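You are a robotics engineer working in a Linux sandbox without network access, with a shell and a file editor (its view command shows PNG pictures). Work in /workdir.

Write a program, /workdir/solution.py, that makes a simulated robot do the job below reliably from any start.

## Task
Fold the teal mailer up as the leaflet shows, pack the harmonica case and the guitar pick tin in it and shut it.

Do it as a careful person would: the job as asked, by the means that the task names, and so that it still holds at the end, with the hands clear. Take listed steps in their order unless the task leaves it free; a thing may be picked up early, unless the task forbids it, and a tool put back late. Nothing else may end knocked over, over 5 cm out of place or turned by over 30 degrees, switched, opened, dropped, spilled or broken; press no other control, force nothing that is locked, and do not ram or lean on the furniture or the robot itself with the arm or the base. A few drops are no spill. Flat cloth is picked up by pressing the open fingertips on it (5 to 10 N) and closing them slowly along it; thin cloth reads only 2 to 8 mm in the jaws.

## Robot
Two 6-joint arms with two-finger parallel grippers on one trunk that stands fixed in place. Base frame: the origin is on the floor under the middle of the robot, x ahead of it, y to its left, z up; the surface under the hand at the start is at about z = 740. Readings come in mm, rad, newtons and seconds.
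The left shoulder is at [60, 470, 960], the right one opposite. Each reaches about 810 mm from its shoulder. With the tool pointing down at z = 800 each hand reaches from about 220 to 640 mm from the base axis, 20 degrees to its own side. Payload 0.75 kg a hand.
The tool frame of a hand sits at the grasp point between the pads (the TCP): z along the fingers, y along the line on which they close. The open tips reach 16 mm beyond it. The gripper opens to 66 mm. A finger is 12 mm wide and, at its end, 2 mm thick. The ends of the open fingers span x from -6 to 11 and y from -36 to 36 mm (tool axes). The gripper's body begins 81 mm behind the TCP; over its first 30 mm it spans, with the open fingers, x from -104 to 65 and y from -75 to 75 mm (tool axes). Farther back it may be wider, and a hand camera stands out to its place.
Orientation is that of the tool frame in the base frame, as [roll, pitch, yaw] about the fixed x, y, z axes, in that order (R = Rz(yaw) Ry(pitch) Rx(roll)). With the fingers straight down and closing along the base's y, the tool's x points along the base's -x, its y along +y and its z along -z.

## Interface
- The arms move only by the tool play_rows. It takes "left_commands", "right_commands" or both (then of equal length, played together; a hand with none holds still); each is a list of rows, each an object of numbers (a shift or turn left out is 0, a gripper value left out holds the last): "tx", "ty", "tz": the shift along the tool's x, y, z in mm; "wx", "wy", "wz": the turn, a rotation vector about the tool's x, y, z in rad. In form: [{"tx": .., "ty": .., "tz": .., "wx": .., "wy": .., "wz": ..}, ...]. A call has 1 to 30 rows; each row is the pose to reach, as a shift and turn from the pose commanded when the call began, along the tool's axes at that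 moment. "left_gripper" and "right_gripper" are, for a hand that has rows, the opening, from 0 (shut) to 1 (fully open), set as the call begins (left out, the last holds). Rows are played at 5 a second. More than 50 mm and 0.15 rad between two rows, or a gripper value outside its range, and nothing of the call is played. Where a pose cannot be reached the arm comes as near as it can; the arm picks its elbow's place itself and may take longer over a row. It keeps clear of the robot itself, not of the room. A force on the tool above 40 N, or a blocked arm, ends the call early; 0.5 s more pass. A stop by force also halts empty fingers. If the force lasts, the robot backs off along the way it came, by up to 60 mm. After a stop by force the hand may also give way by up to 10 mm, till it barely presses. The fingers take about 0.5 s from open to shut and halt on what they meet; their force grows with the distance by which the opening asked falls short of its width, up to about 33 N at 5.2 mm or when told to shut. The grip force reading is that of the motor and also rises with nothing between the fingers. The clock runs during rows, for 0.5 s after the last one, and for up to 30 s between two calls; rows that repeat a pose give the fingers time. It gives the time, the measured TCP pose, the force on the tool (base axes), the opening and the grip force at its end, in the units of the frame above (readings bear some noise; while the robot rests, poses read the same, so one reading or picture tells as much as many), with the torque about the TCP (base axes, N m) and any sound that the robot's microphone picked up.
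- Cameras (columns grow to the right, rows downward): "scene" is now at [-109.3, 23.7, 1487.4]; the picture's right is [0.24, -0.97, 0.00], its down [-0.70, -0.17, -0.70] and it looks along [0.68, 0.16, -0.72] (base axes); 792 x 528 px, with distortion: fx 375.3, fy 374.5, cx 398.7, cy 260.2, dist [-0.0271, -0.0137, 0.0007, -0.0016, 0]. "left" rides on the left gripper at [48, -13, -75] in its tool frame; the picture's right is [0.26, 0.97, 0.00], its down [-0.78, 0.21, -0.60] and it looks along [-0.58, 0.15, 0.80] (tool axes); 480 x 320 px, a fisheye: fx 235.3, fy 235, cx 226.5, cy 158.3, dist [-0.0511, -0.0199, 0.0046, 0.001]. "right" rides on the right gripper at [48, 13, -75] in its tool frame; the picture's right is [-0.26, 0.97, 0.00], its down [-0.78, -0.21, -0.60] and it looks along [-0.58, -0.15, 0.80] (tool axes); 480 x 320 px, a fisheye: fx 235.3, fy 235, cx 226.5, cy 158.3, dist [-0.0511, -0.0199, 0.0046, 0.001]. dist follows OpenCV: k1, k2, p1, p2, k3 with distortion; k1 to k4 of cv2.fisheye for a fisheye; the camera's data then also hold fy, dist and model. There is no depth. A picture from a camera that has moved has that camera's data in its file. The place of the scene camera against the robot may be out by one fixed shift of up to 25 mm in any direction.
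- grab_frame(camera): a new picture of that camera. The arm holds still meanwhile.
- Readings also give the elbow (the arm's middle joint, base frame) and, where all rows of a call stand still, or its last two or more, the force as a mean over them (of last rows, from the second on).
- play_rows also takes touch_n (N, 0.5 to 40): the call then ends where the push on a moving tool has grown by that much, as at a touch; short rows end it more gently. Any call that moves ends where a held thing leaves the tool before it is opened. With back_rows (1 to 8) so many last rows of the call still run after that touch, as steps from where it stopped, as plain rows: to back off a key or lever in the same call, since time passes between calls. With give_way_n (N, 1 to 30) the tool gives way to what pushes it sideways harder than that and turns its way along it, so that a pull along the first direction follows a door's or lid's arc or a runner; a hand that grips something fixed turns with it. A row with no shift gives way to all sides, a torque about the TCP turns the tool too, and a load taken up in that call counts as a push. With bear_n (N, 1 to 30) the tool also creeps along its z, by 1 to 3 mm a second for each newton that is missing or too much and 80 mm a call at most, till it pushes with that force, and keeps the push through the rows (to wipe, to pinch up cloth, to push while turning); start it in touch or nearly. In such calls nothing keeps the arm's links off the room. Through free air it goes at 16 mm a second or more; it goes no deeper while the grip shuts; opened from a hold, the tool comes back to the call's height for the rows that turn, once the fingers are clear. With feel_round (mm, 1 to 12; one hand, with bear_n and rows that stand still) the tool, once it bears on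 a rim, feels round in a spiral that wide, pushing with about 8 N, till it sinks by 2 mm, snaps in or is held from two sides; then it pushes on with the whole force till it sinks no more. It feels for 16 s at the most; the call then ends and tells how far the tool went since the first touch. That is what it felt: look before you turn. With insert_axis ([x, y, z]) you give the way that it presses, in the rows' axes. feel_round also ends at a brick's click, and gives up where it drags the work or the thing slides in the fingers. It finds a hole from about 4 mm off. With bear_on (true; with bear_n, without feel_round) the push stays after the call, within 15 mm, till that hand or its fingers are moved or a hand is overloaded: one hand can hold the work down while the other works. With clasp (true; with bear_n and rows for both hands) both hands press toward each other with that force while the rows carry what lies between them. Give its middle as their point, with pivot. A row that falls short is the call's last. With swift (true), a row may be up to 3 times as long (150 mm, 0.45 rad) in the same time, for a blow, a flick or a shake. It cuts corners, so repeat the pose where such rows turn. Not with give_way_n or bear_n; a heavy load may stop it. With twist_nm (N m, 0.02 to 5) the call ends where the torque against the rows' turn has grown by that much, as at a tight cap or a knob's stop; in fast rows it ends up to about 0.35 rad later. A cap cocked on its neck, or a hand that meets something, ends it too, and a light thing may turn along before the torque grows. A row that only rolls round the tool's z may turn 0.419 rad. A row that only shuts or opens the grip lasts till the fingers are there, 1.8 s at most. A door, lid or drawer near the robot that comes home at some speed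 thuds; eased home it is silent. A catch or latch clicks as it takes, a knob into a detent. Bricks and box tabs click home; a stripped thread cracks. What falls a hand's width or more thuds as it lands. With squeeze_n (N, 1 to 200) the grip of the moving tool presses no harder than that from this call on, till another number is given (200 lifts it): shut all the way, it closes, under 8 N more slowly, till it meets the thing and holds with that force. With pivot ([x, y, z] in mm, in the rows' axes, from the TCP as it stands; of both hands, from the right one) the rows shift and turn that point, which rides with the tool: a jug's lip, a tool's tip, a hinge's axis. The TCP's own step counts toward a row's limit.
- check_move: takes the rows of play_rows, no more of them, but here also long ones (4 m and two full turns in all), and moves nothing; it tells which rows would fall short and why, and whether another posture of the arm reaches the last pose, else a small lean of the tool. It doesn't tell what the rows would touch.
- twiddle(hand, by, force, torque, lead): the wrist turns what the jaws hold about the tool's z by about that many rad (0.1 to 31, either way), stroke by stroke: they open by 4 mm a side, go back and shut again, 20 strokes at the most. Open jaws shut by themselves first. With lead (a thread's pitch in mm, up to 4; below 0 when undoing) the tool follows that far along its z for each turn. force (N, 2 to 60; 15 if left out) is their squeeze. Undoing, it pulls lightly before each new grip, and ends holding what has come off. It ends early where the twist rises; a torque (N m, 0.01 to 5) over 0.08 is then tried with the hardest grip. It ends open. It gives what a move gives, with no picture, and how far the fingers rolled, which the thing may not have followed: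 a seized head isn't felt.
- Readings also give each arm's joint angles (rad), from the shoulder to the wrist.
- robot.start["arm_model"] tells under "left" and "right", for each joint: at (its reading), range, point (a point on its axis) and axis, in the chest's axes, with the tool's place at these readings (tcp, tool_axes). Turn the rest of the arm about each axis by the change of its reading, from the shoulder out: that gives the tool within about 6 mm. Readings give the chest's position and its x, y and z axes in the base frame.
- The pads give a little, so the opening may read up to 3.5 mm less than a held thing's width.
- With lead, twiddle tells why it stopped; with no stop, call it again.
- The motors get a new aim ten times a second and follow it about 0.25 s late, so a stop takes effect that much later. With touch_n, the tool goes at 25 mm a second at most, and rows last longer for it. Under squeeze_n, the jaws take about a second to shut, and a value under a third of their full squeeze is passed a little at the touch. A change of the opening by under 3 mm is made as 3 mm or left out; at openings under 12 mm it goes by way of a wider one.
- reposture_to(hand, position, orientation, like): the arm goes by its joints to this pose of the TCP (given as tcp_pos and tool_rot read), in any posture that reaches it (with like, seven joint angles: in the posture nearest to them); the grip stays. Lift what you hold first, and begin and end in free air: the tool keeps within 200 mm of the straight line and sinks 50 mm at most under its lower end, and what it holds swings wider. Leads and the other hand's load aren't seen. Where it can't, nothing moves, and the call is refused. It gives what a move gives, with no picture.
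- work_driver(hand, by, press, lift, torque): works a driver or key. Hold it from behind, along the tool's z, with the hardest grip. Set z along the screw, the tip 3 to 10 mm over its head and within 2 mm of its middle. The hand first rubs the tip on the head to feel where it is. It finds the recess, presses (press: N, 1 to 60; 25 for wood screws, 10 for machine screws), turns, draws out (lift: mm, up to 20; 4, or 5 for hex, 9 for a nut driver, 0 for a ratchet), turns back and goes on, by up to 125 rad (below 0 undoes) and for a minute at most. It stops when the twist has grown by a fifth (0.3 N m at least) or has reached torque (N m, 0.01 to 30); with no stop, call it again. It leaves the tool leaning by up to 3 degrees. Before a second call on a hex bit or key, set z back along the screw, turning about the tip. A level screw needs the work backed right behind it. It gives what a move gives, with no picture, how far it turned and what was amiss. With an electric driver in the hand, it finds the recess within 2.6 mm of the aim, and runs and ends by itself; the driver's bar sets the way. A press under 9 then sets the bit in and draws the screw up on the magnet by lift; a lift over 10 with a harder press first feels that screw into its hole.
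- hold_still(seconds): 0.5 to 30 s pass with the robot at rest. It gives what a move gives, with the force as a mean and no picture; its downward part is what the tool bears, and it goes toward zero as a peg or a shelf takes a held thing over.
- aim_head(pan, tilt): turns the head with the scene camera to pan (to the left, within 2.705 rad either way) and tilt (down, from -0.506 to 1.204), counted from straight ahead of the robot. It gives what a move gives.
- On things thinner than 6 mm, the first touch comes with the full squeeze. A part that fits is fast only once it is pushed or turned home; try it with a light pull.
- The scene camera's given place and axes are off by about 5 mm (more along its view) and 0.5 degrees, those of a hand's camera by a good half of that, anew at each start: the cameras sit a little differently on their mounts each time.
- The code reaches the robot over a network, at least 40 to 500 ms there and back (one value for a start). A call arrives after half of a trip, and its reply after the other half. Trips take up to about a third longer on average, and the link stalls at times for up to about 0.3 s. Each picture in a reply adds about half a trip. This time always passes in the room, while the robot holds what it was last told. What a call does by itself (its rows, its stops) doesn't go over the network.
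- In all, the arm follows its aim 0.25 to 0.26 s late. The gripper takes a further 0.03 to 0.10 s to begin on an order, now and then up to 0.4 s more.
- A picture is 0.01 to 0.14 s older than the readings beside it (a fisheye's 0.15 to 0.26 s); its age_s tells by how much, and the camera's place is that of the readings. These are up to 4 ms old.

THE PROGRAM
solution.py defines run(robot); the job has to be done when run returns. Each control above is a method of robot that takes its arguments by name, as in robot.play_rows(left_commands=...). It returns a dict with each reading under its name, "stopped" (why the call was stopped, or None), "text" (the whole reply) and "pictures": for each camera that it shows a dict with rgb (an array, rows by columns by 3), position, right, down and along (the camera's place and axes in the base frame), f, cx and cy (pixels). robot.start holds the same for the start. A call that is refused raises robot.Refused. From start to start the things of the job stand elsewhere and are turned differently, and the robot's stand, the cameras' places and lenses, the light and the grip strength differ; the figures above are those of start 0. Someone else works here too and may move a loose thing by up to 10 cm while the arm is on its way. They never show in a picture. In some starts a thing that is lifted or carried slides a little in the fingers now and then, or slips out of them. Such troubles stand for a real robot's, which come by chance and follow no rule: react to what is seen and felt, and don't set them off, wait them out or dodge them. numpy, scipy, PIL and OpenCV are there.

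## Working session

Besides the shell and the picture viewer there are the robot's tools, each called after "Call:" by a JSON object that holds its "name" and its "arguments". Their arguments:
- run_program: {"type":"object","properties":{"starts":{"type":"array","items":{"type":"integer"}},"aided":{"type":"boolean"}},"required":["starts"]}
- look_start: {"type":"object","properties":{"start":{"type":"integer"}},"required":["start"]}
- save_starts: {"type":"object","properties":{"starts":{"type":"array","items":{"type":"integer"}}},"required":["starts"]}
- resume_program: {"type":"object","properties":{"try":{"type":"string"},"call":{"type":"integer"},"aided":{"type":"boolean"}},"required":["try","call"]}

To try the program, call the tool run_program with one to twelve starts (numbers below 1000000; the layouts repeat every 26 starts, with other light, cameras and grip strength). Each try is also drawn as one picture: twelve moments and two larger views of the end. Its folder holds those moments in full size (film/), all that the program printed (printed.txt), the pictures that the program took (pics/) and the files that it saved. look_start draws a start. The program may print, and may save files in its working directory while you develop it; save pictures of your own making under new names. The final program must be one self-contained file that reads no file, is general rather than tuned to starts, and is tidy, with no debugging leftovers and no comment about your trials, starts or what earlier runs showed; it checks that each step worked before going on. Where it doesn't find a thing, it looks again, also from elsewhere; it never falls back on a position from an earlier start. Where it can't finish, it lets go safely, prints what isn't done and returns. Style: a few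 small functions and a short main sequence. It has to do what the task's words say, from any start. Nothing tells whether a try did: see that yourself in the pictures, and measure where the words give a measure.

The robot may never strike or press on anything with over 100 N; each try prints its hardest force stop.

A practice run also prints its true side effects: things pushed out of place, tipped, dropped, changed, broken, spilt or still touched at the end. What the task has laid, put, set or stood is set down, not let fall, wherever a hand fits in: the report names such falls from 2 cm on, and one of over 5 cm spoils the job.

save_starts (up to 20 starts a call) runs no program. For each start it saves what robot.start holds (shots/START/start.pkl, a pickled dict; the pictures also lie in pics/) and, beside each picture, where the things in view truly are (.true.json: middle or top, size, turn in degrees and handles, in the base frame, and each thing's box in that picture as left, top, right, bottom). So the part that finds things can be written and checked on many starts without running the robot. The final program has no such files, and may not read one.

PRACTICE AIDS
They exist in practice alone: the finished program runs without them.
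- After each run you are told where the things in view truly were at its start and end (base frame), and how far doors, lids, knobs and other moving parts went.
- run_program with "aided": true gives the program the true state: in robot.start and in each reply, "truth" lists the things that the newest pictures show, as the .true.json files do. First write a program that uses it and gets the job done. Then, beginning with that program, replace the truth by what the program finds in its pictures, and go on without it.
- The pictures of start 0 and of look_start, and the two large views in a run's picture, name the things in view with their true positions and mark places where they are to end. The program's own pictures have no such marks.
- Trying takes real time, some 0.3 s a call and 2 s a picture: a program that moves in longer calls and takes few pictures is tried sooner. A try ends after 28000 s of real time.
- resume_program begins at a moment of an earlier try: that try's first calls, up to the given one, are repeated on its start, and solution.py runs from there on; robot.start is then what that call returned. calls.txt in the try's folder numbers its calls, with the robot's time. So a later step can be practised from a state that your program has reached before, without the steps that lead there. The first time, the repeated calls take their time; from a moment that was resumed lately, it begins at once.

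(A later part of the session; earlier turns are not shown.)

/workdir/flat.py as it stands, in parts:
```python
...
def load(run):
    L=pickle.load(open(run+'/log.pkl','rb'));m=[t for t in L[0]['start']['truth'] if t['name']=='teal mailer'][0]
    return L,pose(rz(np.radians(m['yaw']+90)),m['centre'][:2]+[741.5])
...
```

```bash
cd /workdir && cat f/g_main.py f/z_dev.py f/c_vision.py; cat build res rep
```

```text
# ---------------------------------------------------------------- the job

def attempt(job, name, step, *arguments):
    """Do a step, up to three times; after a mishap, withdraw and look at the mailer anew."""
    for tries in range(3):
        try:
            if tries and step is not survey:
                job.look(*NAMES[1:])
            step(*arguments)
            return True
        except (Mishap, job.robot.Refused) as mishap:
            print(f"{name}: {mishap}")
            job.withdraw()
    return False


def run(robot):
    job = Job(robot)
    left, right = job.hands.values()
    plan = [("find the mailer", survey, job),
            ("move the harmonica case aside", park, left, "harmonica case"),
            ("move the pick tin aside", park, right, "guitar pick tin"),
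            ("fold the back wall", fold_back, job),
            ("fold the front wall", fold_front, job),
            *[(f"fold the {hand.name} {wall} ear", fold_ear, hand, wall) for hand in (left, right) for wall in ("back", "front")],
            ("raise the right side", raise_side, right),
            ("raise the left side", raise_side, left),
            ("fold the side walls", fold_sides, job),
            ("fold the tuck flap", fold_flap, left),
            ("fold the left wing", fold_wing, left),
            ("fold the right wing", fold_wing, right),
            ("pack the pick tin", pack, right, "guitar pick tin"),
            ("push the pick tin forward", push_forward, right, "guitar pick tin"),
            ("pack the harmonica case", pack, left, "harmonica case"),
            ("tuck the wings in", tuck_wings, job),
            ("tuck the flap in", tuck_flap, job),
            ("press the lid shut", press_lid, job)]
    while plan and attempt(job, *plan[0]):
        plan.pop(0)
    print("Not done: " + ", ".join(step[0] for step in plan) if plan else "The mailer is packed and shut.")

# ======== development only
import pickle, traceback
np.set_printoptions(suppress=True,linewidth=220,precision=1)
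TN={'back':'back wall','front':'front wall','lid':'lid','flap':'tuck flap'}
for _h in SIDE: TN.update({_h+' outer':_h+' outer wall',_h+' top':_h+' wall top',_h+' inner':_h+' inner wall',_h+' wing':_h+' lid wing',_h+' front ear':_h+' front ear',_h+' back ear':_h+' back ear'})
LOG=[];DEV=dict(step='',job=None,truth=None,t=0)
class Stop(BaseException): pass
def snap(job): return dict(t=DEV['t'],step=DEV['step'],place=job.place.copy(),angles=dict(job.angles),arms={n:dict(tool=a.tool,aim=a.aim,push=a.push,width=a.width,joints=a.joints,offsets=a.offsets,measured=a.measured) for n,a in job.arms.items()})
class Proxy:
    def __init__(s,r): s.r=r
    def __getattr__(s,k):
        f=getattr(s.r,k)
        if k in('start','Refused'): return f
        def g(**a):
            try: r=f(**a)
            except s.r.Refused as e: LOG.append(dict(kind='note',text='REFUSED %s %s'%(k,e),t=DEV['t']));raise
            DEV['t']=r.get('time_s',DEV['t'])
            if k=='grab_frame':
                DEV['truth']=r.get('truth');DEV['n']=DEV.get('n',0)+1
                LOG.append(dict(snap(DEV['job']),kind='pic',cam=a['camera'],data=dict(r['pictures'][a['camera']],rgb=cv2.imencode('.png',r['pictures'][a['camera']]['rgb'])[1]),truth=r.get('truth'),err=DEV['job'].camera_errors[a['camera']]))
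            return r
        return g
def wrap(o,name):
    def deco(f):
        old=getattr(o,name);setattr(o,name,lambda *a,**k:f(old,*a,**k))
    return deco
@wrap(Job,'take')
def _(old,job,reply):
    try: old(job,reply)
    finally:
        st=[f for f in traceback.extract_stack() if f.filename==__file__ and f.name in globals() and f.name not in('run','attempt','_')]
        LOG.append(dict(snap(job),kind='move',where='%s:%d'%(st[-1].name,st[-1].lineno-globals()[st[-1].name].__code__.co_firstlineno) if st else '',reply={k:v for k,v in reply.items() if k not in('pictures','truth')}))
        if DEV['step'].startswith(TRACE): job.robot.grab_frame(camera='scene')
@wrap(Job,'look')
def _(old,job,*d):
    before=snap(job);ok=False
    try: old(job,*d);ok=True
    finally: LOG.append(dict(snap(job),kind='look',before=before,doubt=d,ok=ok,holder=job.holder))
@wrap(Job,'__init__')
def _(old,job,robot): old(job,robot);DEV['job']=job
_attempt=attempt;_run=run
def attempt(job,name,step,*a):
    global RESUME
    if RESUME:
        if not name.startswith(RESUME['step']): return True
        job.place=np.array(RESUME['place']);job.angles=RESUME['angles'];job.camera_errors={k:np.array(v) for k,v in RESUME['err'].items()}
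        for n,arm in job.arms.items(): arm.offsets=np.array(RESUME['offsets'][n])
        DEV['step']='resume';job.wait(.5);job.both.relax();RESUME=None
        for h in job.hands.values():
            if h.tip()[2]<100: h.back_off(100)
            h.home()
        job.look()
    DEV['step']=name
    def once(*a):
        try: step(*a)
        except Exception as e:
            LOG.append(dict(kind='note',text='MISHAP %s: %r'%(name,e),t=DEV['t']));DEV['bad']=DEV.get('bad',0)+1
            if DEV['bad']>MISHAPS: job.robot.grab_frame(camera='scene');raise Stop
            raise
    ok=_attempt(job,name,step if step is survey else once,*a)
    if name.startswith(LAST): EXTRA(job);raise Stop
    return ok
def run(robot):
    try: _run(Proxy(robot))
    except Stop: pass
    except Exception: LOG.append(dict(kind='note',text=traceback.format_exc(),t=DEV['t']));print(traceback.format_exc()[-600:])
    finally: pickle.dump(LOG,open('log.pkl','wb'))
RESUME=None;TRACE=('-',);LAST='-';MISHAPS=5;EXTRA=lambda job:0
__file__=run.__code__.co_filename

# ---------------------------------------------------------------- seeing

class View:
    """A picture, balanced on the robot's grey, with its camera's lens and place."""

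    def __init__(self, picture):
        self.lens = picture
        self.place = pose(Rotation.from_matrix(np.c_[picture["right"], picture["down"], picture["along"]]).as_matrix(),
                          picture["position"])
        rgb = cv2.GaussianBlur(picture["rgb"].astype(np.float32), (0, 0), 0.6) + 6
        low = rgb[-len(rgb) // 3::2, ::2].reshape(-1, 3)
        low = low[(low.min(1) > 20) & (low.max(1) < 1.4 * low.min(1))]
        grey = np.median(low[low[:, 1] <= np.percentile(low[:, 1], 60)], 0)
        self.rgb = rgb * (grey.mean() / grey)
        red, cyan = self.rgb[..., 0], self.rgb[..., 1:].mean(-1)
        teal = np.log(cyan / red)
        not_robot = (teal < -0.12) | (red > 1.8 * grey.mean())
        self.maps = np.dstack([cyan - red, teal, not_robot]).astype(np.float32)

    def project(self, points):
        """Pixels of points given in the camera's frame; far off the picture where the lens doesn't see them."""
        x, y, z = np.moveaxis(points, -1, 0)
        k, r = self.lens["dist"], np.hypot(x, y) + 1e-9
        angle = np.arctan2(r, z)
        if self.lens["model"] == "fisheye":
            scale = angle * np.polyval([*k[::-1], 1], angle**2) / r
            a, b = x * scale, y * scale
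        else:
            x, y, r2 = x / z, y / z, (r / z)**2
            scale = np.polyval([k[4], k[1], k[0], 1], r2)
            a = x * scale + 2 * k[2] * x * y + k[3] * (r2 + 2 * x * x)
            b = y * scale + 2 * k[3] * x * y + k[2] * (r2 + 2 * y * y)
        a = a + 9 * (angle > 1.1)
        return np.stack([self.lens["f"] * a + self.lens["cx"], self.lens["fy"] * b + self.lens["cy"]], -1)

    def sample(self, image, points):
        """The image's values at a 2-D array of base-frame points."""
        return cv2.remap(image, self.project(apply(inv(self.place), points)).astype(np.float32), None, cv2.INTER_LINEAR)

    def edges(self, T, frames, reach):
        """Match the mailer (T: its frame in the camera's) to teal's edges within `reach` mm of its outline.

        Gives the samples found, their points, edge pixels and normals,
        and for every sample a verdict: 1 where teal fades as it should, -1 where it plainly doesn't, else 0.
        """
        which, points, away = OUTLINE.seen_from(frames, inv(T)[:3, 3])
        along = np.cross(OUTLINE.outward[which], [0, 0, 1])
        at, beyond, ahead = (self.project(apply(T, OUTLINE.place(frames, which, points + d))) for d in (0, away, along))
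        normal = unit(ahead - at) @ [[0, 1], [-1, 0]]
        scale = (normal * (beyond - at)).sum(1)[:, None]
        normal, reach = normal * np.sign(scale), np.clip(reach * np.abs(scale), 1.5, 1.2 * reach)
        offsets = np.arange(-reach.max() - 3, reach.max() + 3.5, 0.5)
        lines = (at[:, None] + normal[:, None] * offsets.clip(-reach - 2.5, reach + 2.5)[..., None]).astype(np.float32)
        chroma, teal, not_robot = np.moveaxis(cv2.remap(self.maps, lines, None, cv2.INTER_LINEAR), -1, 0)
        edge = (teal[:, :-10] > 0.4) & (teal[:, :-10] - teal[:, 7:-3] > 0.3) & (not_robot[:, 7:-3] + not_robot[:, 10:] > 0.5)
        drop = (chroma[:, 3:-7] - chroma[:, 7:-3]) / (np.abs(chroma[:, :-10]) + 20)
        strength = edge * np.minimum(drop, 0.6 + 0.1 * drop) * (1 - 0.6 * (offsets[5:-5] / reach)**2)
        strength[np.abs(offsets[5:-5]) > reach] = 0
        found = strength.max(1) > 0.1
        first = strength.argmax(1)[found]
        profile = np.minimum.accumulate(np.take_along_axis(chroma[found], first[:, None] + np.arange(11), 1), 1)
        level = (profile[:, :1] + np.maximum(profile[:, -1:], profile[:, -1:] / 2)) / 2
        crossing = offsets[first] + 0.5 * np.clip((profile[:, :-1] - level) / (1e-6 - np.diff(profile)), 0, 1).sum(1)
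        fades = (teal.max(1) > 0.4) & (teal.clip(0.1) < 0.7 * np.maximum.accumulate(teal, 1)).any(1)
        verdicts = np.zeros(len(OUTLINE.cut))
        verdicts[which] = np.where(fades, 1, -1) * (((teal < 0.25) & (not_robot < 0.5)).mean(1) < 0.3)
        return which[found], points[found], at[found] + normal[found] * crossing[:, None], normal[found], verdicts


def fit_edges(views, model, x, sigma, reaches):
    """Adjust x, trusted to sigma, until model(x) = (mailer frame in each camera, crease angles) fits the views."""
    def misfit(z):
        places, angles = model(x + z * sigma)
        frames = folded(angles)
        return np.concatenate([((view.project(apply(T, OUTLINE.place(frames, which, points))) - pixels) * normals).sum(1)
                               for view, T, (which, points, pixels, normals, _) in zip(views, places, matches)])

    z = np.zeros(len(x))
    for reach in reaches:
        places, angles = model(x + z * sigma)
        matches = [view.edges(T, folded(angles), reach) for view, T in zip(views, places)]
        error = misfit(z)
        J = np.stack([(misfit(z + 0.01 * e) - error) / 0.01 for e in np.eye(len(z))], 1)
        J[np.abs(J).max(1) > 1000] = 0
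        step, spread = np.zeros(len(z)), 0.4 + reach / 10
        for width in (4, 2, 1, 1):
            weighted = J.T / ((2 * spread)**2 + (2 * (error + J @ step) / width)**2)
            step = -np.linalg.solve(weighted @ J + np.eye(len(z)), weighted @ error + z)
        z += step
    return x + z * sigma


def support(views, place, angles, samples=True):
    """How many of these outline samples the views confirm, and how many they contradict."""
    verdicts = np.array([view.edges(inv(view.place) @ on_table(*place), folded(angles), 3.5)[-1] for view in views]) * samples
    return np.array([(verdicts > 0).sum(), (verdicts < 0).sum()])


def search_mailer(view, angles, yaw):
    """Its rough place (x, y, yaw): where on the table its shape covers the most teal."""
    inner = np.flatnonzero(OUTLINE.panel_at(OUTLINE.points - 5 * OUTLINE.outward) == OUTLINE.panel)[::3]
    points = OUTLINE.place(folded(angles), inner, (OUTLINE.points - 5 * OUTLINE.outward)[inner])
    is_teal = (view.maps[..., 1] > 0.4) & (np.abs(np.log(view.rgb[..., 1] / view.rgb[..., 2])) < 0.2)
    evidence = cv2.GaussianBlur(np.where(is_teal, 1, -view.maps[..., 2]).astype(np.float32), (0, 0), 2)
    best = np.array([380, 0, yaw])
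    for span in ([220, 300, 1.3], [30, 30, 0.2]):
        grid = np.linspace(best - span, best + span, 21)
        shifts = np.array([(x, y, TABLE) for x in grid[:, 0] for y in grid[:, 1]])
        scores = [view.sample(evidence, shifts[:, None] + points @ about("z", a).T).mean(1) for a in grid[:, 2]]
        a, xy = np.unravel_index(np.argmax(scores), np.shape(scores))
        best = np.r_[shifts[xy, :2], grid[a, 2]]
    return best


def fit_mailer(views, place, angles, reaches):
    """Its exact place and crease angles, from rough ones."""
    def model(x):
        return [inv(view.place) @ on_table(*x[:3]) for view in views], dict(zip(NAMES[1:], x[3:]))

    guess = [angles[name] for name in NAMES[1:]]
    x = fit_edges(views, model, np.r_[place, guess], np.r_[15, 15, 0.1, np.where(np.abs(guess) < 3, 1, 8)], reaches)
    return x[:3], model(x)[1]


def scan_crease(views, place, angles, name, doubtful):
    """The angle of one crease: the expected one, unless the views clearly support another."""
    panels = [index for index, panel in enumerate(NAMES) if name in (panel, PANELS[panel][0])]
    samples = OUTLINE.cut & np.isin(OUTLINE.panel, panels)
    if not doubtful and support(views, place, angles, samples) @ [1, -1] > -5:
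        return angles[name]
    return max([angles[name], *range(-60, 115, 6)],
               key=lambda a: support(views, place, {**angles, name: a}, samples) @ [1, -0.5] - min(9, abs(a - angles[name]) / 3))


def track_mailer(views, place, angles, doubtful):
    """Its place and crease angles now, from the expected ones."""
    place, angles = fit_mailer(views, fit_mailer(views, place, angles, (22, 18, 14, 10, 7))[0], angles, (9, 6, 4, 3))
    for name in NAMES[1:]:
        angles[name] = scan_crease(views, place, angles, name, name in doubtful)
    return fit_mailer(views, place, angles, (6, 4, 3))


def fit_robot(scene, shots, place):
    """Joint offsets, camera errors and the flat blank's place, from shots (hand, joint angles, view) of it."""
    def model(x):
        blank, arms = on_table(*x[:3]), dict(zip(SIDE, x[9:].reshape(2, 2, 6)))
        cameras = [moved(forward(SIDE[hand], q + arms[hand][0])[0] @ mount, arms[hand][1])
                   for (hand, q, _), mount in zip(shots, mounts)]
        return [inv(C) @ blank for C in [moved(scene.place, x[3:9])] + cameras], {}

    mounts = [inv(forward(SIDE[hand], q)[0]) @ view.place for hand, q, view in shots]
    arm = [0.008, 0.008, 0.008, 0.025, 0.025, 0.025, 2.5, 2.5, 2.5, 0.004, 0.004, 0.004]
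    sigma = np.array([20, 20, 0.05] + [12] * 3 + [0.008] * 3 + arm * 2)
    x = fit_edges([scene] + [view for _, _, view in shots], model, np.r_[place, np.zeros(30)], sigma,
                  (50, 35, 20, 12, 7, 4, 3))
    arms = dict(zip(SIDE, x[9:].reshape(2, 2, 6)))
    return x[:3], {hand: arms[hand][0] for hand in SIDE}, {"scene": x[3:9], **{hand: arms[hand][1] for hand in SIDE}}


def is_red(r, g, b):
    return r > 1.5 * g


def is_yellow(r, g, b):
    return (g > 1.75 * b) & (r < 1.3 * g)


ITEMS = {"harmonica case": (is_red, (108, 40, 22)), "guitar pick tin": (is_yellow, (72, 46, 18))}


def find_item(view, name, floor=TABLE):
    """The item's place (x, y, yaw of its long side), or None: a patch of its colour that has its footprint."""
    coloured, (length, width, height) = ITEMS[name]
    mask = coloured(*np.moveaxis(view.rgb, -1, 0)).astype(np.uint8)
    for patch in cv2.findContours(cv2.morphologyEx(mask, cv2.MORPH_CLOSE, np.ones((3, 3))),
                                  cv2.RETR_EXTERNAL, cv2.CHAIN_APPROX_SIMPLE)[0]:
        cv2.fillPoly(mask, [patch], 1)
    cells = np.dstack(np.meshgrid(np.arange(120, 680), np.arange(-650, 650), floor))
    footprint = np.minimum(*(view.sample(mask.astype(np.float32), cells + [0, 0, z]) for z in (2, height))) > 0.5
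    matches = []
    for patch in cv2.findContours(footprint.astype(np.uint8), cv2.RETR_EXTERNAL, cv2.CHAIN_APPROX_SIMPLE)[0]:
        (x, y), sides, degrees = cv2.minAreaRect(patch)
        misfit = max(abs(max(sides) - length), abs(min(sides) - width))
        if misfit < 10 and cv2.contourArea(patch) > 0.65 * length * width:
            matches.append((misfit, x + 120, y - 650, np.radians(degrees + 90 * (sides[0] < sides[1]))))
    return np.array(min(matches)[1:]) if matches else None


def free_depth(view):
    """How far ahead the table is clear in the middle, up to the white leaflet."""
    ahead = np.arange(480, 800, 4)
    rgb = view.sample(view.rgb, np.dstack(np.meshgrid(ahead, np.arange(-90, 91, 6), TABLE)))
    white = (rgb.max(-1) < 1.25 * rgb.min(-1)) & (rgb.min(-1) > np.median(rgb[:, :20, 1]))
    return min(ahead[white.sum(0) > 4], default=ahead[-1])


#!/bin/bash
# ./build [python settings]  -> dev build ; ./build final -> final build
cd /workdir
if [ "$1" == final ]; then cat f/[a-g]_*.py > solution.py; else (cat f/*.py; echo -e "$1") > solution.py; fi
python3 -m py_compile solution.py
#!/usr/bin/env python3
"./res RUN 'step prefix' 'settings' : dev build that resumes at the beginning of that step; prints the call number"
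import sys,subprocess,re;sys.path.insert(0,'/workdir')
from vt import *
r='/workdir/runs/'+sys.argv[1];L=pickle.load(open(r+'/log.pkl','rb'));i=[e.get('step','').startswith(sys.argv[2]) for e in L].index(True)
e=[x for x in L[:i] if 'place' in x][-1];err={x['cam']:x['err'].tolist() for x in L[:i] if x['kind']=='pic'}
R=dict(step=sys.argv[4] if len(sys.argv)>4 else sys.argv[2],place=e['place'].tolist(),angles={k:float(v) for k,v in e['angles'].items()},err={k:err[k] for k in['scene',*SIDE]},offsets={n:a['offsets'].tolist() for n,a in e['arms'].items()})
subprocess.run(['/workdir/build','RESUME=%r\n%s'%(R,sys.argv[3])]);print('t',e['t'])
print(*[l[:70] for l in open(r+'/calls.txt') if any(abs(float(x)-e['t'])<.8 for x in re.findall(r'(\d+\.\d+) s',l)[:1])],sep='\n')
#!/usr/bin/env python3
"./rep RUN [step prefix for detail] ; RUN like 040 or 040_start3"
import sys;sys.path.insert(0,'/workdir')
from vt import *
short=lambda k:''.join(w[0] for w in k.split()) if ' ' in k else k[:2].upper()
def main(pat,det):
  for r in sorted(glob.glob('/workdir/runs/%s'%(pat if '_' in pat else pat+'*'))):
    L=pickle.load(open(r+'/log.pkl','rb'));print('==',r[14:],'t=%.0f'%L[-1]['t']);TA={};step=None;tp=None;shown={};worst=np.zeros(3)
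    def changed():
        s=' '.join('%s %.0f'%(short(k),v) for k,v in TA.items() if abs(v-shown.get(k,0))>2.5);shown.update({k:v for k,v in TA.items() if abs(v-shown.get(k,0))>2.5});return s
    for i,e in enumerate(L):
        if e['kind']=='note': print('  !! %.0f'%e['t'],e['text'][-330:]);continue
        d=det and e['step'].startswith(det)
        if e['kind']=='pic':
            if e['truth']:
                TA.update(tangles(e['truth']));p=tplace(e['truth']);tp=tp if p is None else p
                if d and L[i-1]['kind']=='move' and p is not None:
                    t=[t for t in e['truth'] if t['name']=='teal mailer'][0]['tilt'];print('          ',dp(tp,e['place']).round(),'tilt %d'%t if t else '',changed())
        elif e['kind']=='look':
            now={}
            for x in L[i-3:i]:
                if x['kind']=='pic' and x['truth']: now.update(tangles(x['truth']))
            if tp is None: TA.update(e['angles']);err=np.zeros(3)
            else: err=dp(e['place'],tp)
            bad=' '.join('%s %.0f(%.0f)'%(short(k),e['angles'][k],v) for k,v in now.items() if abs(e['angles'][k]-v)>(12 if k.endswith(('top','inner')) else 6));c=changed()
            if (d or not det) and (c or bad or d or np.abs(err-worst).max()>2.5): print('%4.0f %-22s'%(e['t'],e['step'].replace('the ','')),'%.0f %.0f %.0f'%(*e['place'][:2],np.degrees(e['place'][2])),'e%.0f,%.0f,%.0f'%tuple(err),'|',c,'| SEEN '+bad if bad else '','' if e['ok'] else 'LOST');worst=err
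        elif d:
            B=on_table(*e['place']);prev=[x for x in L[:i] if x['kind']=='move'][-1:] or [e];s=''
            for h,a in e['arms'].items():
                b=prev[0]['arms'][h]
                if np.abs(a['aim']-b['aim']).max()>1e-6 or abs(a['width']-b['width'])>1 or np.abs(a['push']-b['push']).max()>.1:
                    m=[1,SIDE[h],1];f=lambda v:','.join('%.0f'%x for x in v)
                    s+=' %s %s lag %s F %s w%.1f'%(h[0],f(apply(inv(B)@a['tool'],TIP)*m),f((apply(a['aim'],TIP)-apply(a['tool'],TIP))@B[:3,:3]*m),f(np.array(e['reply'][h+'_contact_force'])@B[:3,:3]*m),a['width'])
            x=[l for l in e['reply']['text'].split('\n') if l and not l.startswith(('left_','right_','chest','head','time_s','stop','left j','right j'))]
            print('  %4.0f %-14s'%(e['t'],e['where']),s,*x)
main(sys.argv[1],tuple(sys.argv[2:]))
```

```bash
cd /workdir && ./rep 043 'fold the side' | cut -c1-260; cat dry2.py vt.py
```

```text
== 043_start1 t=851
   568 fold_sides:6    r -0,11,4 lag -1,2,0 F -2,3,6 w0.0
           [ 1.  1. -1.]  
   571 fold_sides:6    r -46,46,183 lag -1,-1,0 F 1,-1,-2 w0.0
           [ 1.  0. -1.]  lt 16
   574 fold_sides:6    r -71,234,140 lag -1,-0,-0 F 4,-1,-2 w0.0
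           [ 1.  0. -1.]  
   576 fold_sides:6    r -72,234,140 lag -0,-1,-0 F 1,0,-1 w65.7
           [ 1.  0. -1.]  
 576 fold side walls        407 9 -2 e-1,2,0 |   
   579 fold_sides:8    l -84,215,140 lag 1,-1,0 F 3,-1,-2 w54.9 r -68,236,141 lag -1,0,-1 F -0,0,1 w54.6
           [ 1. -2. -0.]  
   581 fold_sides:9    l -10,213,84 lag -0,0,0 F -4,0,2 w54.9
           [ 1. -2. -0.]  
   583 fold_sides:9    r -10,213,85 lag 0,1,-1 F -2,0,2 w54.6
           [ 1. -2. -0.]  
   585 fold_sides:10   l -11,189,67 lag 1,-0,0 F -2,1,2 w54.9 r -10,189,67 lag -0,-1,0 F -2,1,2 w54.6
           [ 1. -2. -0.]  
   588 fold_sides:11   l -14,79,74 lag 4,5,-2 F 0,2,-2 w54.9 r -13,79,74 lag 4,5,-2 F 0,1,-3 w54.6
           [ 0. -2.  1.]  li 12 lt 28 lo 91 ri 12 rt 30 ro 91
   591 fold_sides:12   l -13,65,53 lag 5,4,2 F -3,4,2 w54.9 r -13,66,52 lag 5,3,3 F -2,5,3 w54.6
           [ 2. -2.  1.]  li 17 lt 84 ri 19 rt 84
   592 fold_sides:13   l -14,65,43 lag 5,3,2 F 1,-0,4 w54.9 r -12,65,43 lag 4,3,2 F 0,0,4 w54.6
           [ 2. -2.  1.]  li 30 ri 30
   594 fold_sides:14   l -18,75,38 lag 10,4,3 F -1,1,3 w32.2 r -17,77,36 lag 9,2,5 F -0,1,3 w31.9
           [-2. -2.  1.]  li 52 lt 90 rbe 91 lbe 91 lfe 94 ri 55 rt 90 rfe 94
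   596 fold_sides:15   l -11,73,22 lag 3,4,-0 F -2,5,4 w32.5 r -12,75,22 lag 4,3,-0 F -2,4,3 w32.2
           [ 1. -2. -0.]  li 61 ri 62
   599 fold_sides:16   l -7,84,22 lag -1,-0,-1 F -2,4,9 w8.4 r -8,85,21 lag -0,-1,-0 F -2,4,3 w8.7
           [ 5. -2. -0.]  li 109 lt 71 lfe 90 ri 106 rt 74 rfe 90
   601 fold_sides:18   l -9,82,21 lag 1,2,-0 F -2,1,1 w29.4 r -10,82,20 lag 2,2,0 F -3,2,1 w29.8
           [ 5. -2. -0.]  
   603 fold_sides:19   l -20,90,110 lag -1,0,-1 F 1,-0,-3 w29.4 r -19,90,109 lag -2,-0,0 F 0,-1,-1 w29.8
           [ 5. -2. -0.]  
   606 fold_sides:20   l -83,215,141 lag 0,-1,-1 F 3,-0,-2 w29.4
           [ 5. -2. -0.]  
   609 fold_sides:20   r -69,236,141 lag -1,-0,-1 F 3,-2,-2 w29.8
           [ 5. -2. -0.]  
   611 fold_sides:20   l -83,215,141 lag -1,-1,-1 F 3,-1,-2 w65.7 r -69,236,141 lag -1,-0,-1 F 0,-1,-0 w65.7
           [ 5. -2. -0.]  
 611 fold side walls        411 8 -2 e-1,1,0 |  | SEEN lfe 80(90) rfe 96(90) lbe 77(90) rbe 79(90) 
  !! 683 MISHAP fold the left wing: Mishap('the left wing stands at -1 degrees')
  !! 813 REFUSED play_rows row 1 steps farther than a row can; nothing moved
  !! 813 MISHAP pack the pick tin: Refused('row 1 steps farther than a row can; nothing moved')
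  !! 837 MISHAP pack the pick tin: Mishap("the mailer isn't seen as expected")
== 043_start15 t=648
  !! 550 MISHAP raise the left side: Mishap("the finger doesn't get under the left inner")
   605 fold_sides:6    r 0,14,3 lag -1,1,0 F -0,1,6 w0.0
           [-0.  3.  0.]  
   607 fold_sides:6    r -48,47,184 lag 2,1,-2 F 1,-3,-1 w0.0
           [-0.  2.  0.]  lt 20
   610 fold_sides:6    r -81,226,140 lag -1,0,-0 F 4,-2,-1 w0.0
           [-0.  2.  0.]  
   611 fold_sides:6    r -81,226,140 lag -1,-0,-0 F 2,-2,-2 w66.0
           [-0.  2.  0.]  
 611 fold side walls        413 1 -0 e1,-2,-0 |  | SEEN ri 24(8) rt 0(16) lfe 107(97) rfe 110(98) 
   613 fold_sides:8    l -84,225,140 lag -0,-1,-0 F 3,-0,-2 w55.0 r -80,227,140 lag -1,-0,0 F 4,-1,-2 w55.0
           [-1.  2.  0.]  
   615 fold_sides:9    l -10,213,85 lag 1,0,0 F -3,1,1 w55.0
           [-1.  2.  0.]  
   616 fold_sides:9    r -11,214,84 lag 1,-0,1 F -2,1,2 w55.0
           [-1.  2.  0.]  
   618 fold_sides:10   l -10,189,67 lag -0,-0,0 F -3,0,1 w55.0 r -10,187,66 lag -0,1,1 F -3,1,1 w55.0
           [-1.  2.  0.]  
   620 fold_sides:11   l -14,80,73 lag 4,4,-1 F -1,2,-2 w54.9 r -14,81,72 lag 4,3,-1 F -0,2,-3 w54.9
           [-1.  2.  1.]  lt 32 li 8 lo 91 ro 91 ri 13 rt 27
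   623 fold_sides:12   l -13,67,52 lag 4,2,3 F -2,4,3 w55.0 r -13,67,51 lag 4,2,4 F -2,4,2 w55.0
           [1. 1. 1.]  lt 82 li 22 ri 21 rt 82
   625 fold_sides:13   l -14,66,42 lag 5,2,3 F 0,-0,4 w55.1 r -11,65,44 lag 3,3,1 F 2,0,4 w55.0
           [1. 1. 1.]  li 36 ri 31
   626 fold_sides:14   l -17,77,37 lag 9,3,5 F -2,1,2 w30.4 r -15,75,38 lag 6,4,3 F -1,1,4 w30.2
           [-1.  2.  1.]  li 65 lbe 92 ri 62 rbe 92
   628 fold_sides:15   l -11,75,21 lag 3,2,1 F -3,5,4 w30.7 r -12,75,21 lag 3,2,2 F -3,5,4 w30.6
           [1. 2. 1.]  li 73 lfe 93 rfe 94 ri 72
   630 fold_sides:16   l -8,85,20 lag -0,-1,0 F -1,2,2 w8.6 r -9,85,20 lag 1,-1,1 F -2,4,12 w8.5
           [3. 2. 1.]  lt 70 li 110 lfe 90 rfe 90 ri 109 rt 71
   631 fold_sides:18   l -11,82,19 lag 2,2,1 F -2,1,1 w29.8 r -11,82,19 lag 3,2,2 F -3,4,1 w30.7
           [2. 2. 1.]  li 96 ri 96 rbe 89 rt 68
   633 fold_sides:19   l -23,88,110 lag 3,3,-1 F 1,-1,-3 w29.8 r -21,86,111 lag 0,5,-2 F 3,-5,-1 w30.7
           [-27.   2.   2.] tilt 31 FR 83
   635 fold_sides:20   l -103,152,139 lag 0,0,0 F -3,0,0 w29.8 r -80,30,130 lag 0,-0,0 F -2,1,-0 w29.9
           [-104.  -17.   54.] tilt 45 lt 37 li 58 lbe 88 ro 52 ri 59 rt 46
  !! 635 MISHAP fold the side walls: Mishap('stopped (right hand): the arm was blocked; the commanded pose is now the measured one')
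   636                 l -102,151,139 lag -1,1,0 F -2,2,0 w39.8
           [-104.  -17.   54.] tilt 45 
   638                 l -95,208,211 lag -3,2,-3 F 1,-1,-3 w39.8
           [-104.  -17.   54.] tilt 45 lo 51
   639                 l -84,224,140 lag -0,-0,0 F 0,0,2 w39.8
           [-104.  -17.   54.] tilt 45 
   641                 l -84,225,139 lag -1,-1,1 F 0,-1,1 w65.8
           [-104.  -17.   54.] tilt 45 
   642                 r -86,25,131 lag 0,-0,0 F -0,0,-0 w39.9
           [-104.  -17.   54.] tilt 45 
   643                 r -101,37,230 lag 3,3,-11 F 0,-1,-2 w39.9
           [-104.  -17.   54.] tilt 45 LI -48
   646                 r -80,226,139 lag -1,0,1 F 4,-2,-2 w39.9
           [-104.  -17.   54.] tilt 45 
   648                 r -80,226,140 lag -0,0,0 F 0,0,1 w65.9
           [-104.  -17.   54.] tilt 45 
 648 fold side walls        413 1 -0 e104,17,-54 |  | SEEN li 90(58) lt 90(37) ro 90(52) rt 90(46) lo 90(51) ri 90(59) LOST
 648 fold side walls        413 1 -0 e104,17,-54 |  | SEEN li 90(58) lt 90(37) ro 90(52) rt 90(46) lo 90(51) ri 90(59) LOST
== 043_start7 t=622
  !! 375 REFUSED reposture_to it found no way there; nothing moved
   582 fold_sides:6    r -0,10,5 lag -1,1,-0 F -3,5,2 w0.0
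           [ 1.  1. -0.]  
   584 fold_sides:6    r -46,44,186 lag -1,-0,-3 F 0,-0,-2 w0.0
           [ 1.  1. -0.]  lt 15
   587 fold_sides:6    r -78,228,143 lag -0,2,-3 F 4,-2,-1 w0.0
           [ 1.  1. -0.]  
   588 fold_sides:6    r -78,229,142 lag -1,1,-2 F 2,-1,-1 w66.0
           [ 1.  1. -0.]  
 588 fold side walls        411 6 -1 e-1,1,0 |  | SEEN ri 28(7) rt 0(18) 
   591 fold_sides:8    l -84,217,142 lag -1,0,-2 F 4,-0,-2 w54.9 r -76,232,142 lag -1,1,-2 F 3,-1,-3 w54.9
           [ 1. -1. -0.]  
   593 fold_sides:9    l -11,213,84 lag 1,1,1 F -4,-0,1 w54.9
           [ 1. -1. -0.]  
   595 fold_sides:9    r -11,213,84 lag 1,0,1 F -2,1,1 w54.9
           [ 1. -1. -0.]  
   596 fold_sides:10   l -10,188,67 lag 1,1,-0 F -3,1,2 w54.9 r -11,188,68 lag 1,0,-1 F -1,0,2 w54.9
           [ 1. -1. -0.]  
   600 fold_sides:11   l -14,80,74 lag 4,4,-2 F -1,2,-3 w54.9 r -15,79,73 lag 5,5,-2 F 0,2,-2 w54.9
           [ 1. -1. -0.]  li 11 lt 25 lo 91 ri 11 rt 29 ro 91
   602 fold_sides:12   l -13,66,52 lag 4,3,3 F -3,3,3 w54.9 r -14,67,51 lag 5,2,4 F -3,4,3 w54.9
           [ 2. -1. -0.]  li 25 lt 77 rfe 106 ri 28 rt 78 lfe 104
   604 fold_sides:13   l -14,65,43 lag 5,4,2 F 1,1,3 w54.9 r -13,65,43 lag 5,4,2 F -0,-0,5 w55.2
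           [ 2. -1. -0.]  li 34 ri 37
   606 fold_sides:14   l -15,76,37 lag 7,4,4 F -1,0,2 w32.2 r -17,77,36 lag 9,2,5 F -2,1,3 w33.2
           [-0. -0. -1.]  li 63 lbe 91 lt 80 rfe 90 ri 67 ro 88 lfe 92 rbe 89
   608 fold_sides:15   l -12,75,20 lag 4,2,2 F -3,4,4 w32.2 r -13,74,20 lag 5,3,2 F -3,4,4 w30.7
           [ 2. -0. -1.]  li 73 ri 76
   610 fold_sides:16   l -10,85,18 lag 2,-1,2 F -4,6,3 w8.7 r -9,84,19 lag 1,-0,1 F 1,1,5 w8.7
           [ 5. -0. -0.]  li 109 lt 71 ri 110 rt 71 lfe 90
   613 fold_sides:18   l -11,81,19 lag 3,3,1 F -4,2,-0 w29.8 r -11,83,19 lag 3,1,1 F -3,2,-1 w29.8
           [ 4. -0. -0.]  li 96 lt 68 ri 99 rt 68
   615 fold_sides:19   l -22,88,110 lag 2,2,-1 F 0,1,-3 w29.4 r -22,88,110 lag 2,2,-0 F -1,-1,-2 w29.4
           [-67.  -0.  -0.] tilt 46 li 61 lbe 88 lt 46 lo 54 ri 61 rt 46 ro 56 FR 82
   617 fold_sides:20   l -84,216,142 lag -1,2,-2 F 4,-1,-2 w29.4
           [-69.  -0.  -0.] tilt 44 lo 50 ro 52 BA 78
   620 fold_sides:20   r -77,231,143 lag -1,2,-3 F 4,-0,-2 w29.4
           [-68.  -0.  -0.] tilt 46 ro 49
   622 fold_sides:20   l -84,217,142 lag -1,1,-2 F 2,-1,-3 w65.7 r -76,231,143 lag -1,2,-3 F -0,1,0 w65.7
           [-68.  -0.  -0.] tilt 46 
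 622 fold side walls        411 6 -1 e68,0,0 | LI -44 | SEEN lt 90(46) rt 90(45) lo 90(50) li 90(60) ri 90(60) ro 90(49) LOST
  !! 622 MISHAP fold the side walls: Mishap("the mailer isn't seen as expected")
 622 fold side walls        411 6 -1 e68,0,0 |  | SEEN lt 90(46) rt 90(45) lo 90(50) li 90(60) ri 90(60) ro 90(49) LOST
 622 fold side walls        411 6 -1 e68,0,0 |  | SEEN lt 90(46) rt 90(45) lo 90(50) li 90(60) ri 90(60) ro 90(49) LOST
"dry run of the f/ build: python3 dry2.py starts... ; env ONLY=step prefix, ALL=1 also fingers"
import sys,os,numpy as np,dry
from dry import *
DEPTH=[704,612,668,668,660,660,732,660,676,660,640,700,676,660,688,712,688,700,636,712,700,712,648,660,628,664]
for n in map(int,sys.argv[1:]):
    g={'__name__':'x'};exec(compile(open('/workdir/solution.py').read(),'sol','exec'),g);m=Mock(n);Mock.rep={};Mock.last={};G=g['DEV']
    g['JOINT_STIFFNESS']*=1e6;g['TRACE']=('-',);g['MISHAPS']=0
    class P:
        @property
        def ang(s): return dict(G['job'].angles,**G.get('ang',{}))
    m.proxy=P();m.B=lambda:G['job'].frame
    T={t['name']:np.r_[t['centre'][:2],np.radians(t['yaw']+90)] for t in m.r['truth'] if 'yaw' in t and 'centre' in t}
    class V: place=np.eye(4)
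    g['Job'].view=lambda s,c:V();g['search_mailer']=lambda *a:T['teal mailer'];g['support']=lambda *a:np.array([200,0])
    g['fit_robot']=lambda s,sh,p:(p,dict.fromkeys(SIDE,np.zeros(6)),dict.fromkeys(['scene',*SIDE],np.zeros(6)))
    g['Job'].look=lambda *a:0;g['free_depth']=lambda v:DEPTH[n];g['find_item']=lambda v,k,*a:T[k];m.check_move=lambda **k:dict(text='')
    if 'packed' in g: g['packed']=lambda job,k:np.linalg.norm(T[k][:2]-job.place[:2])<70
    old=m.play_rows;held={};where={}
    def play(**a):
        r=old(**a);r['time_s']=m.n
        for h,(k,v) in zip(SIDE,g['ITEMS'].items()):
            if h+'_gripper' in a:
                if a[h+'_gripper']==0:
                    if a.get('squeeze_n',200)<25: held[h]=m.T[h][:2,3]-T[k][:2]
                    r[h+'_width']=m.r[h+'_width']=v[1][1] if h in held else 3
                elif h in held: T[k]=np.r_[m.T[h][:2,3]-held.pop(h),T[k][2]]
        return r
    m.play_rows=play;g['pickle']=type('p',(),{'dump':lambda *a:0});g['open']=lambda *a:0;m.grab_frame=lambda camera:dict(pictures=m.start['pictures'])
    g['run'](m);W={e['t']:e for e in g['LOG'] if e['kind']=='move'}
    print('== start',n,m.n,'calls',m.rows,'rows',*[e['text'][-300:] for e in g['LOG'] if e['kind']=='note'])
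    for k,v in m.rep.items():
        o={}
        for d,c in v:
            if c in W and W[c]['step'].startswith(tuple(os.environ.get('ONLY','').split(','))): o[W[c]['where']]=min(d,o.get(W[c]['where'],d))
        if o and (os.environ.get('PANELS') or '/' not in k) and 'sing' not in k: print('  ',k+':',' '.join('%s(%g)'%(a,round(b,2 if abs(b)<1 else 0)) for a,b in o.items()))
import pickle,json,sys,time,glob
for f in('a_kin','b_model','c_vision'): exec(open(f'/workdir/f/{f}.py').read())
np.set_printoptions(suppress=True,linewidth=220,precision=1)
TN={'back':'back wall','front':'front wall','lid':'lid','flap':'tuck flap'}
for _h in SIDE: TN.update({_h+' outer':_h+' outer wall',_h+' top':_h+' wall top',_h+' inner':_h+' inner wall',_h+' wing':_h+' lid wing',_h+' front ear':_h+' front ear',_h+' back ear':_h+' back ear'})
def tplace(T,name='teal mailer'):
    m=[t for t in T if t['name']==name]
    return np.r_[m[0]['centre'][:2],np.radians(m[0]['yaw']+90)] if m else None
def tangles(T): return {k:t['now'] for t in T for k,n in TN.items() if t['name']=='teal mailer '+n}
def dp(a,b,per=360): d=a-b;d[2]=(np.degrees(d[2])+per/2)%per-per/2;return d
def draw(view,place,angles,z=3,crop=None):
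    T=inv(view.place)@on_table(*place);fr=folded(angles);im=cv2.resize(view.lens['rgb'],None,fx=z,fy=z,interpolation=cv2.INTER_CUBIC)
    w,p,_=OUTLINE.seen_from(fr,inv(T)[:3,3]);m=view.edges(T,fr,3.5);Q=view.project(apply(T,OUTLINE.place(fr,w,p)))
    for i,x in zip(w,Q): cv2.circle(im,tuple(map(int,((x+.5)*z).clip(-9,9999))),2 if z>2 else 1,(255,255,0) if i in m[0] else (255,0,0) if i in m[4] else (0,0,255),-1)
    if crop:
        c=view.project(apply(T,[40,0,30]))*z;x,y=np.clip(c-np.array(crop)/2,0,np.array(im.shape[1::-1])-crop).astype(int);im=im[y:y+crop[1],x:x+crop[0]]
    return im
def sheet(ims,n=3):
    ims=list(ims)+[ims[0]*0]*(-len(ims)%n);cv2.imwrite('/workdir/v/a.png',np.vstack([np.hstack(ims[i:i+n]) for i in range(0,len(ims),n)])[...,::-1])
FLAT=dict.fromkeys(NAMES[1:],0)
def looks(run):
    "(look entry, views, true place, true angles) for each look of a run"
    L=pickle.load(open('/workdir/runs/%s/log.pkl'%run,'rb'));TA=dict(FLAT);tp=None
    for i,e in enumerate(L):
        if e['kind']=='pic' and e['truth']:
            TA.update(tangles(e['truth']));p=tplace(e['truth']);tp=tp if p is None else p
        if e['kind']=='look':
            P=[]
            for x in L[i-1::-1]:
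                if x['kind']!='pic' or x['cam'] in [p['cam'] for p in P]: break
                P.insert(0,x)
            yield e,(lambda P=P:[mkview(x) for x in P]),tp,dict(TA)
def mkview(x):
    v=View(dict(x['data'],rgb=cv2.imdecode(x['data']['rgb'],1)));c=x['cam'];v.cam=c
    if c in SIDE: v.place=x['arms'][c]['tool']@inv(x['arms'][c]['measured'])@v.place
    v.place=moved(v.place,x['err']);v.arms=x['arms'];return v
```

```bash
cd /workdir && ls runs/043_start1 runs/043_start1/film; tail -5 runs/043_start1/calls.txt; grep -il click runs/*/calls.txt runs/*/printed.txt 2>/dev/null | head; nproc; free -g
```

```text
runs/043_start1:
calls.txt
film
film.png
log.pkl
pics
printed.txt
solution.py

runs/043_start1/film:
00_0s.png
01_471s.png
02_606s.png
03_647s.png
04_663s.png
05_687s.png
06_708s.png
07_717s.png
08_733s.png
09_756s.png
10_819s.png
11_852s.png
538 849.2 s reposture_to
539 850.6 s play_rows
540 850.9 s grab_frame
541 851.3 s grab_frame
542 851.7 s grab_frame
2
               total        used        free      shared  buff/cache   available
Mem:               3           0           3           0           0           3
Swap:              0           0           0
```

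```bash
cd /workdir && python3 - <<'E'
import pickle,json
L=pickle.load(open('runs/043_start1/log.pkl','rb'))
seen={}
for e in L:
    if e['kind']=='pic' and e['truth']:
        for t in e['truth']: seen[t['name']]=(round(e['t']),t)
for k,v in seen.items(): print(v)
E
./hist 043_start1 'left top' 'left inner' 'right top' 'right inner' | tail -30
```

```text
(851, {'name': 'teal mailer', 'centre': [432.0, -191.0, 741.0], 'size': [176.0, 108.0, 3.0], 'yaw': -86.0, 'tilt': 0, 'foot_top_z': [740.0, 743.0]})
(851, {'name': 'harmonica case', 'centre': [332.0, 406.0, 751.0], 'size': [40.0, 108.0, 22.0], 'yaw': 26.0, 'tilt': 0, 'foot_top_z': [740.0, 762.0]})
(851, {'name': 'teal mailer inside', 'top': [436.0, -191.0, 743.0], 'size': [132.0, 81.0], 'yaw': -86.0})
(851, {'name': 'guitar pick tin', 'centre': [443.0, -232.0, 752.0], 'size': [46.0, 72.0, 18.0], 'yaw': 4.0, 'tilt': 0, 'foot_top_z': [743.0, 761.0]})
(851, {'name': 'teal mailer left inner wall', 'centre': [425.0, -92.0, 807.0], 'handles': [[427.0, -116.0, 814.0]], 'moves': 'turns', 'axis': [1.0, 0.07, 0.0], 'pivot': [423.0, -62.0, 798.0], 'now': 63.7, 'shut_open': [90.0, 0.0]})
(851, {'name': 'teal mailer left wall top', 'centre': [423.0, -61.0, 795.0], 'moves': 'turns', 'axis': [1.0, 0.07, 0.0], 'pivot': [423.0, -61.0, 791.0], 'now': 50.2, 'shut_open': [90.0, 0.0]})
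(851, {'name': 'teal mailer left outer wall', 'centre': [424.0, -82.0, 766.0], 'moves': 'turns', 'axis': [1.0, 0.07, 0.0], 'pivot': [426.0, -103.0, 741.0], 'now': 49.6, 'shut_open': [90.0, 0.0]})
(851, {'name': 'teal mailer right lid wing', 'centre': [520.0, -271.0, 859.0], 'handles': [[512.0, -280.0, 882.0]], 'moves': 'turns', 'axis': [-0.72, -0.05, -0.69], 'pivot': [533.0, -261.0, 842.0], 'now': 67.6, 'shut_open': [90.0, 0.0]})
(851, {'name': 'teal mailer right back ear', 'centre': [471.0, -273.0, 774.0], 'handles': [[453.0, -275.0, 772.0]], 'moves': 'turns', 'axis': [-0.07, -0.01, -1.0], 'pivot': [495.0, -271.0, 775.0], 'now': 89.5, 'shut_open': [90.0, 0.0]})
(851, {'name': 'teal mailer left back ear', 'centre': [458.0, -104.0, 774.0], 'handles': [[440.0, -105.0, 772.0]], 'moves': 'turns', 'axis': [0.07, 0.01, 1.0], 'pivot': [482.0, -102.0, 775.0], 'now': 89.5, 'shut_open': [90.0, 0.0]})
(851, {'name': 'teal mailer left front ear', 'centre': [392.0, -109.0, 775.0], 'handles': [[410.0, -107.0, 774.0]], 'moves': 'turns', 'axis': [0.13, 0.01, -0.99], 'pivot': [368.0, -110.0, 774.0], 'now': 89.5, 'shut_open': [90.0, 0.0]})
(851, {'name': 'teal mailer right inner wall', 'centre': [438.0, -272.0, 776.0], 'handles': [[438.0, -272.0, 752.0]], 'moves': 'turns', 'axis': [-1.0, -0.07, 0.0], 'pivot': [438.0, -273.0, 808.0], 'now': 100.1, 'shut_open': [90.0, 0.0]})
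(851, {'name': 'teal mailer right wall top', 'centre': [439.0, -276.0, 807.0], 'moves': 'turns', 'axis': [-1.0, -0.07, 0.0], 'pivot': [439.0, -279.0, 807.0], 'now': 79.1, 'shut_open': [90.0, 0.0]})
(851, {'name': 'teal mailer right outer wall', 'centre': [439.0, -279.0, 774.0], 'moves': 'turns', 'axis': [-1.0, -0.07, 0.0], 'pivot': [439.0, -279.0, 741.0], 'now': 89.6, 'shut_open': [90.0, 0.0]})
(819, {'name': 'teal mailer left lid wing', 'centre': [490.0, 110.0, 859.0], 'handles': [[481.0, 119.0, 882.0]], 'moves': 'turns', 'axis': [0.69, 0.05, 0.72], 'pivot': [505.0, 101.0, 843.0], 'now': 65.9, 'shut_open': [90.0, 0.0]})
(851, {'name': 'teal mailer lid', 'centre': [529.0, -184.0, 843.0], 'moves': 'turns', 'axis': [0.07, -1.0, 0.0], 'pivot': [491.0, -186.0, 806.0], 'now': -41.8, 'shut_open': [90.0, 0.0]})
(851, {'name': 'teal mailer back wall', 'centre': [489.0, -187.0, 774.0], 'moves': 'turns', 'axis': [0.07, -1.0, 0.0], 'pivot': [486.0, -187.0, 741.0], 'now': 85.8, 'shut_open': [90.0, 0.0]})
(851, {'name': 'teal mailer front wall', 'centre': [374.0, -195.0, 773.0], 'moves': 'turns', 'axis': [-0.07, 1.0, 0.0], 'pivot': [378.0, -195.0, 741.0], 'now': 82.6, 'shut_open': [90.0, 0.0]})
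(795, {'name': 'teal mailer tuck flap', 'centre': [523.0, 12.0, 916.0], 'handles': [[516.0, 12.0, 936.0]], 'moves': 'turns', 'axis': [0.03, -1.0, 0.0], 'pivot': [532.0, 13.0, 888.0], 'now': 56.4, 'shut_open': [90.0, 0.0]})
(795, {'name': 'linen napkin', 'centre': [549.0, -496.0, 757.0], 'corners': [[599.0, -407.0, 742.0], [568.0, -364.0, 741.0], [493.0, -521.0, 757.0], [605.0, -576.0, 761.0]], 'top_z': 788.0, 'own_corners': [[572.0, -483.0, 741.0], [584.0, -581.0, 743.0], [605.0, -576.0, 761.0], [568.0, -364.0, 741.0]], 'lies_open': 0.28})
(851, {'name': 'teal mailer right front ear', 'centre': [404.0, -278.0, 775.0], 'handles': [[423.0, -277.0, 774.0]], 'moves': 'turns', 'axis': [-0.13, -0.01, 0.99], 'pivot': [380.0, -280.0, 774.0], 'now': 89.6, 'shut_open': [90.0, 0.0]})
043_start1 left top  411:0.8 570:16.3 588:28.4 590:84.5 592:85.2 594:90.4 596:91.8 598:71.3 600:69.5 688:49.8 723:50.2
043_start1 left inner  565:6.8 588:11.6 590:16.9 592:29.7 594:52.1 596:61.0 598:108.9 679:108.5 688:64.7 836:63.7
043_start1 right top  533:18.0 588:29.8 590:83.8 592:85.2 594:90.2 596:91.7 598:74.0 600:75.4 621:75.8 629:76.2 646:76.6 670:77.3 836:78.9
043_start1 right inner  516:7.8 588:12.3 590:19.4 592:30.1 594:55.4 596:61.9 598:106.2 600:103.8 621:103.4 629:102.9 649:102.5 670:101.9 836:100.3
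```

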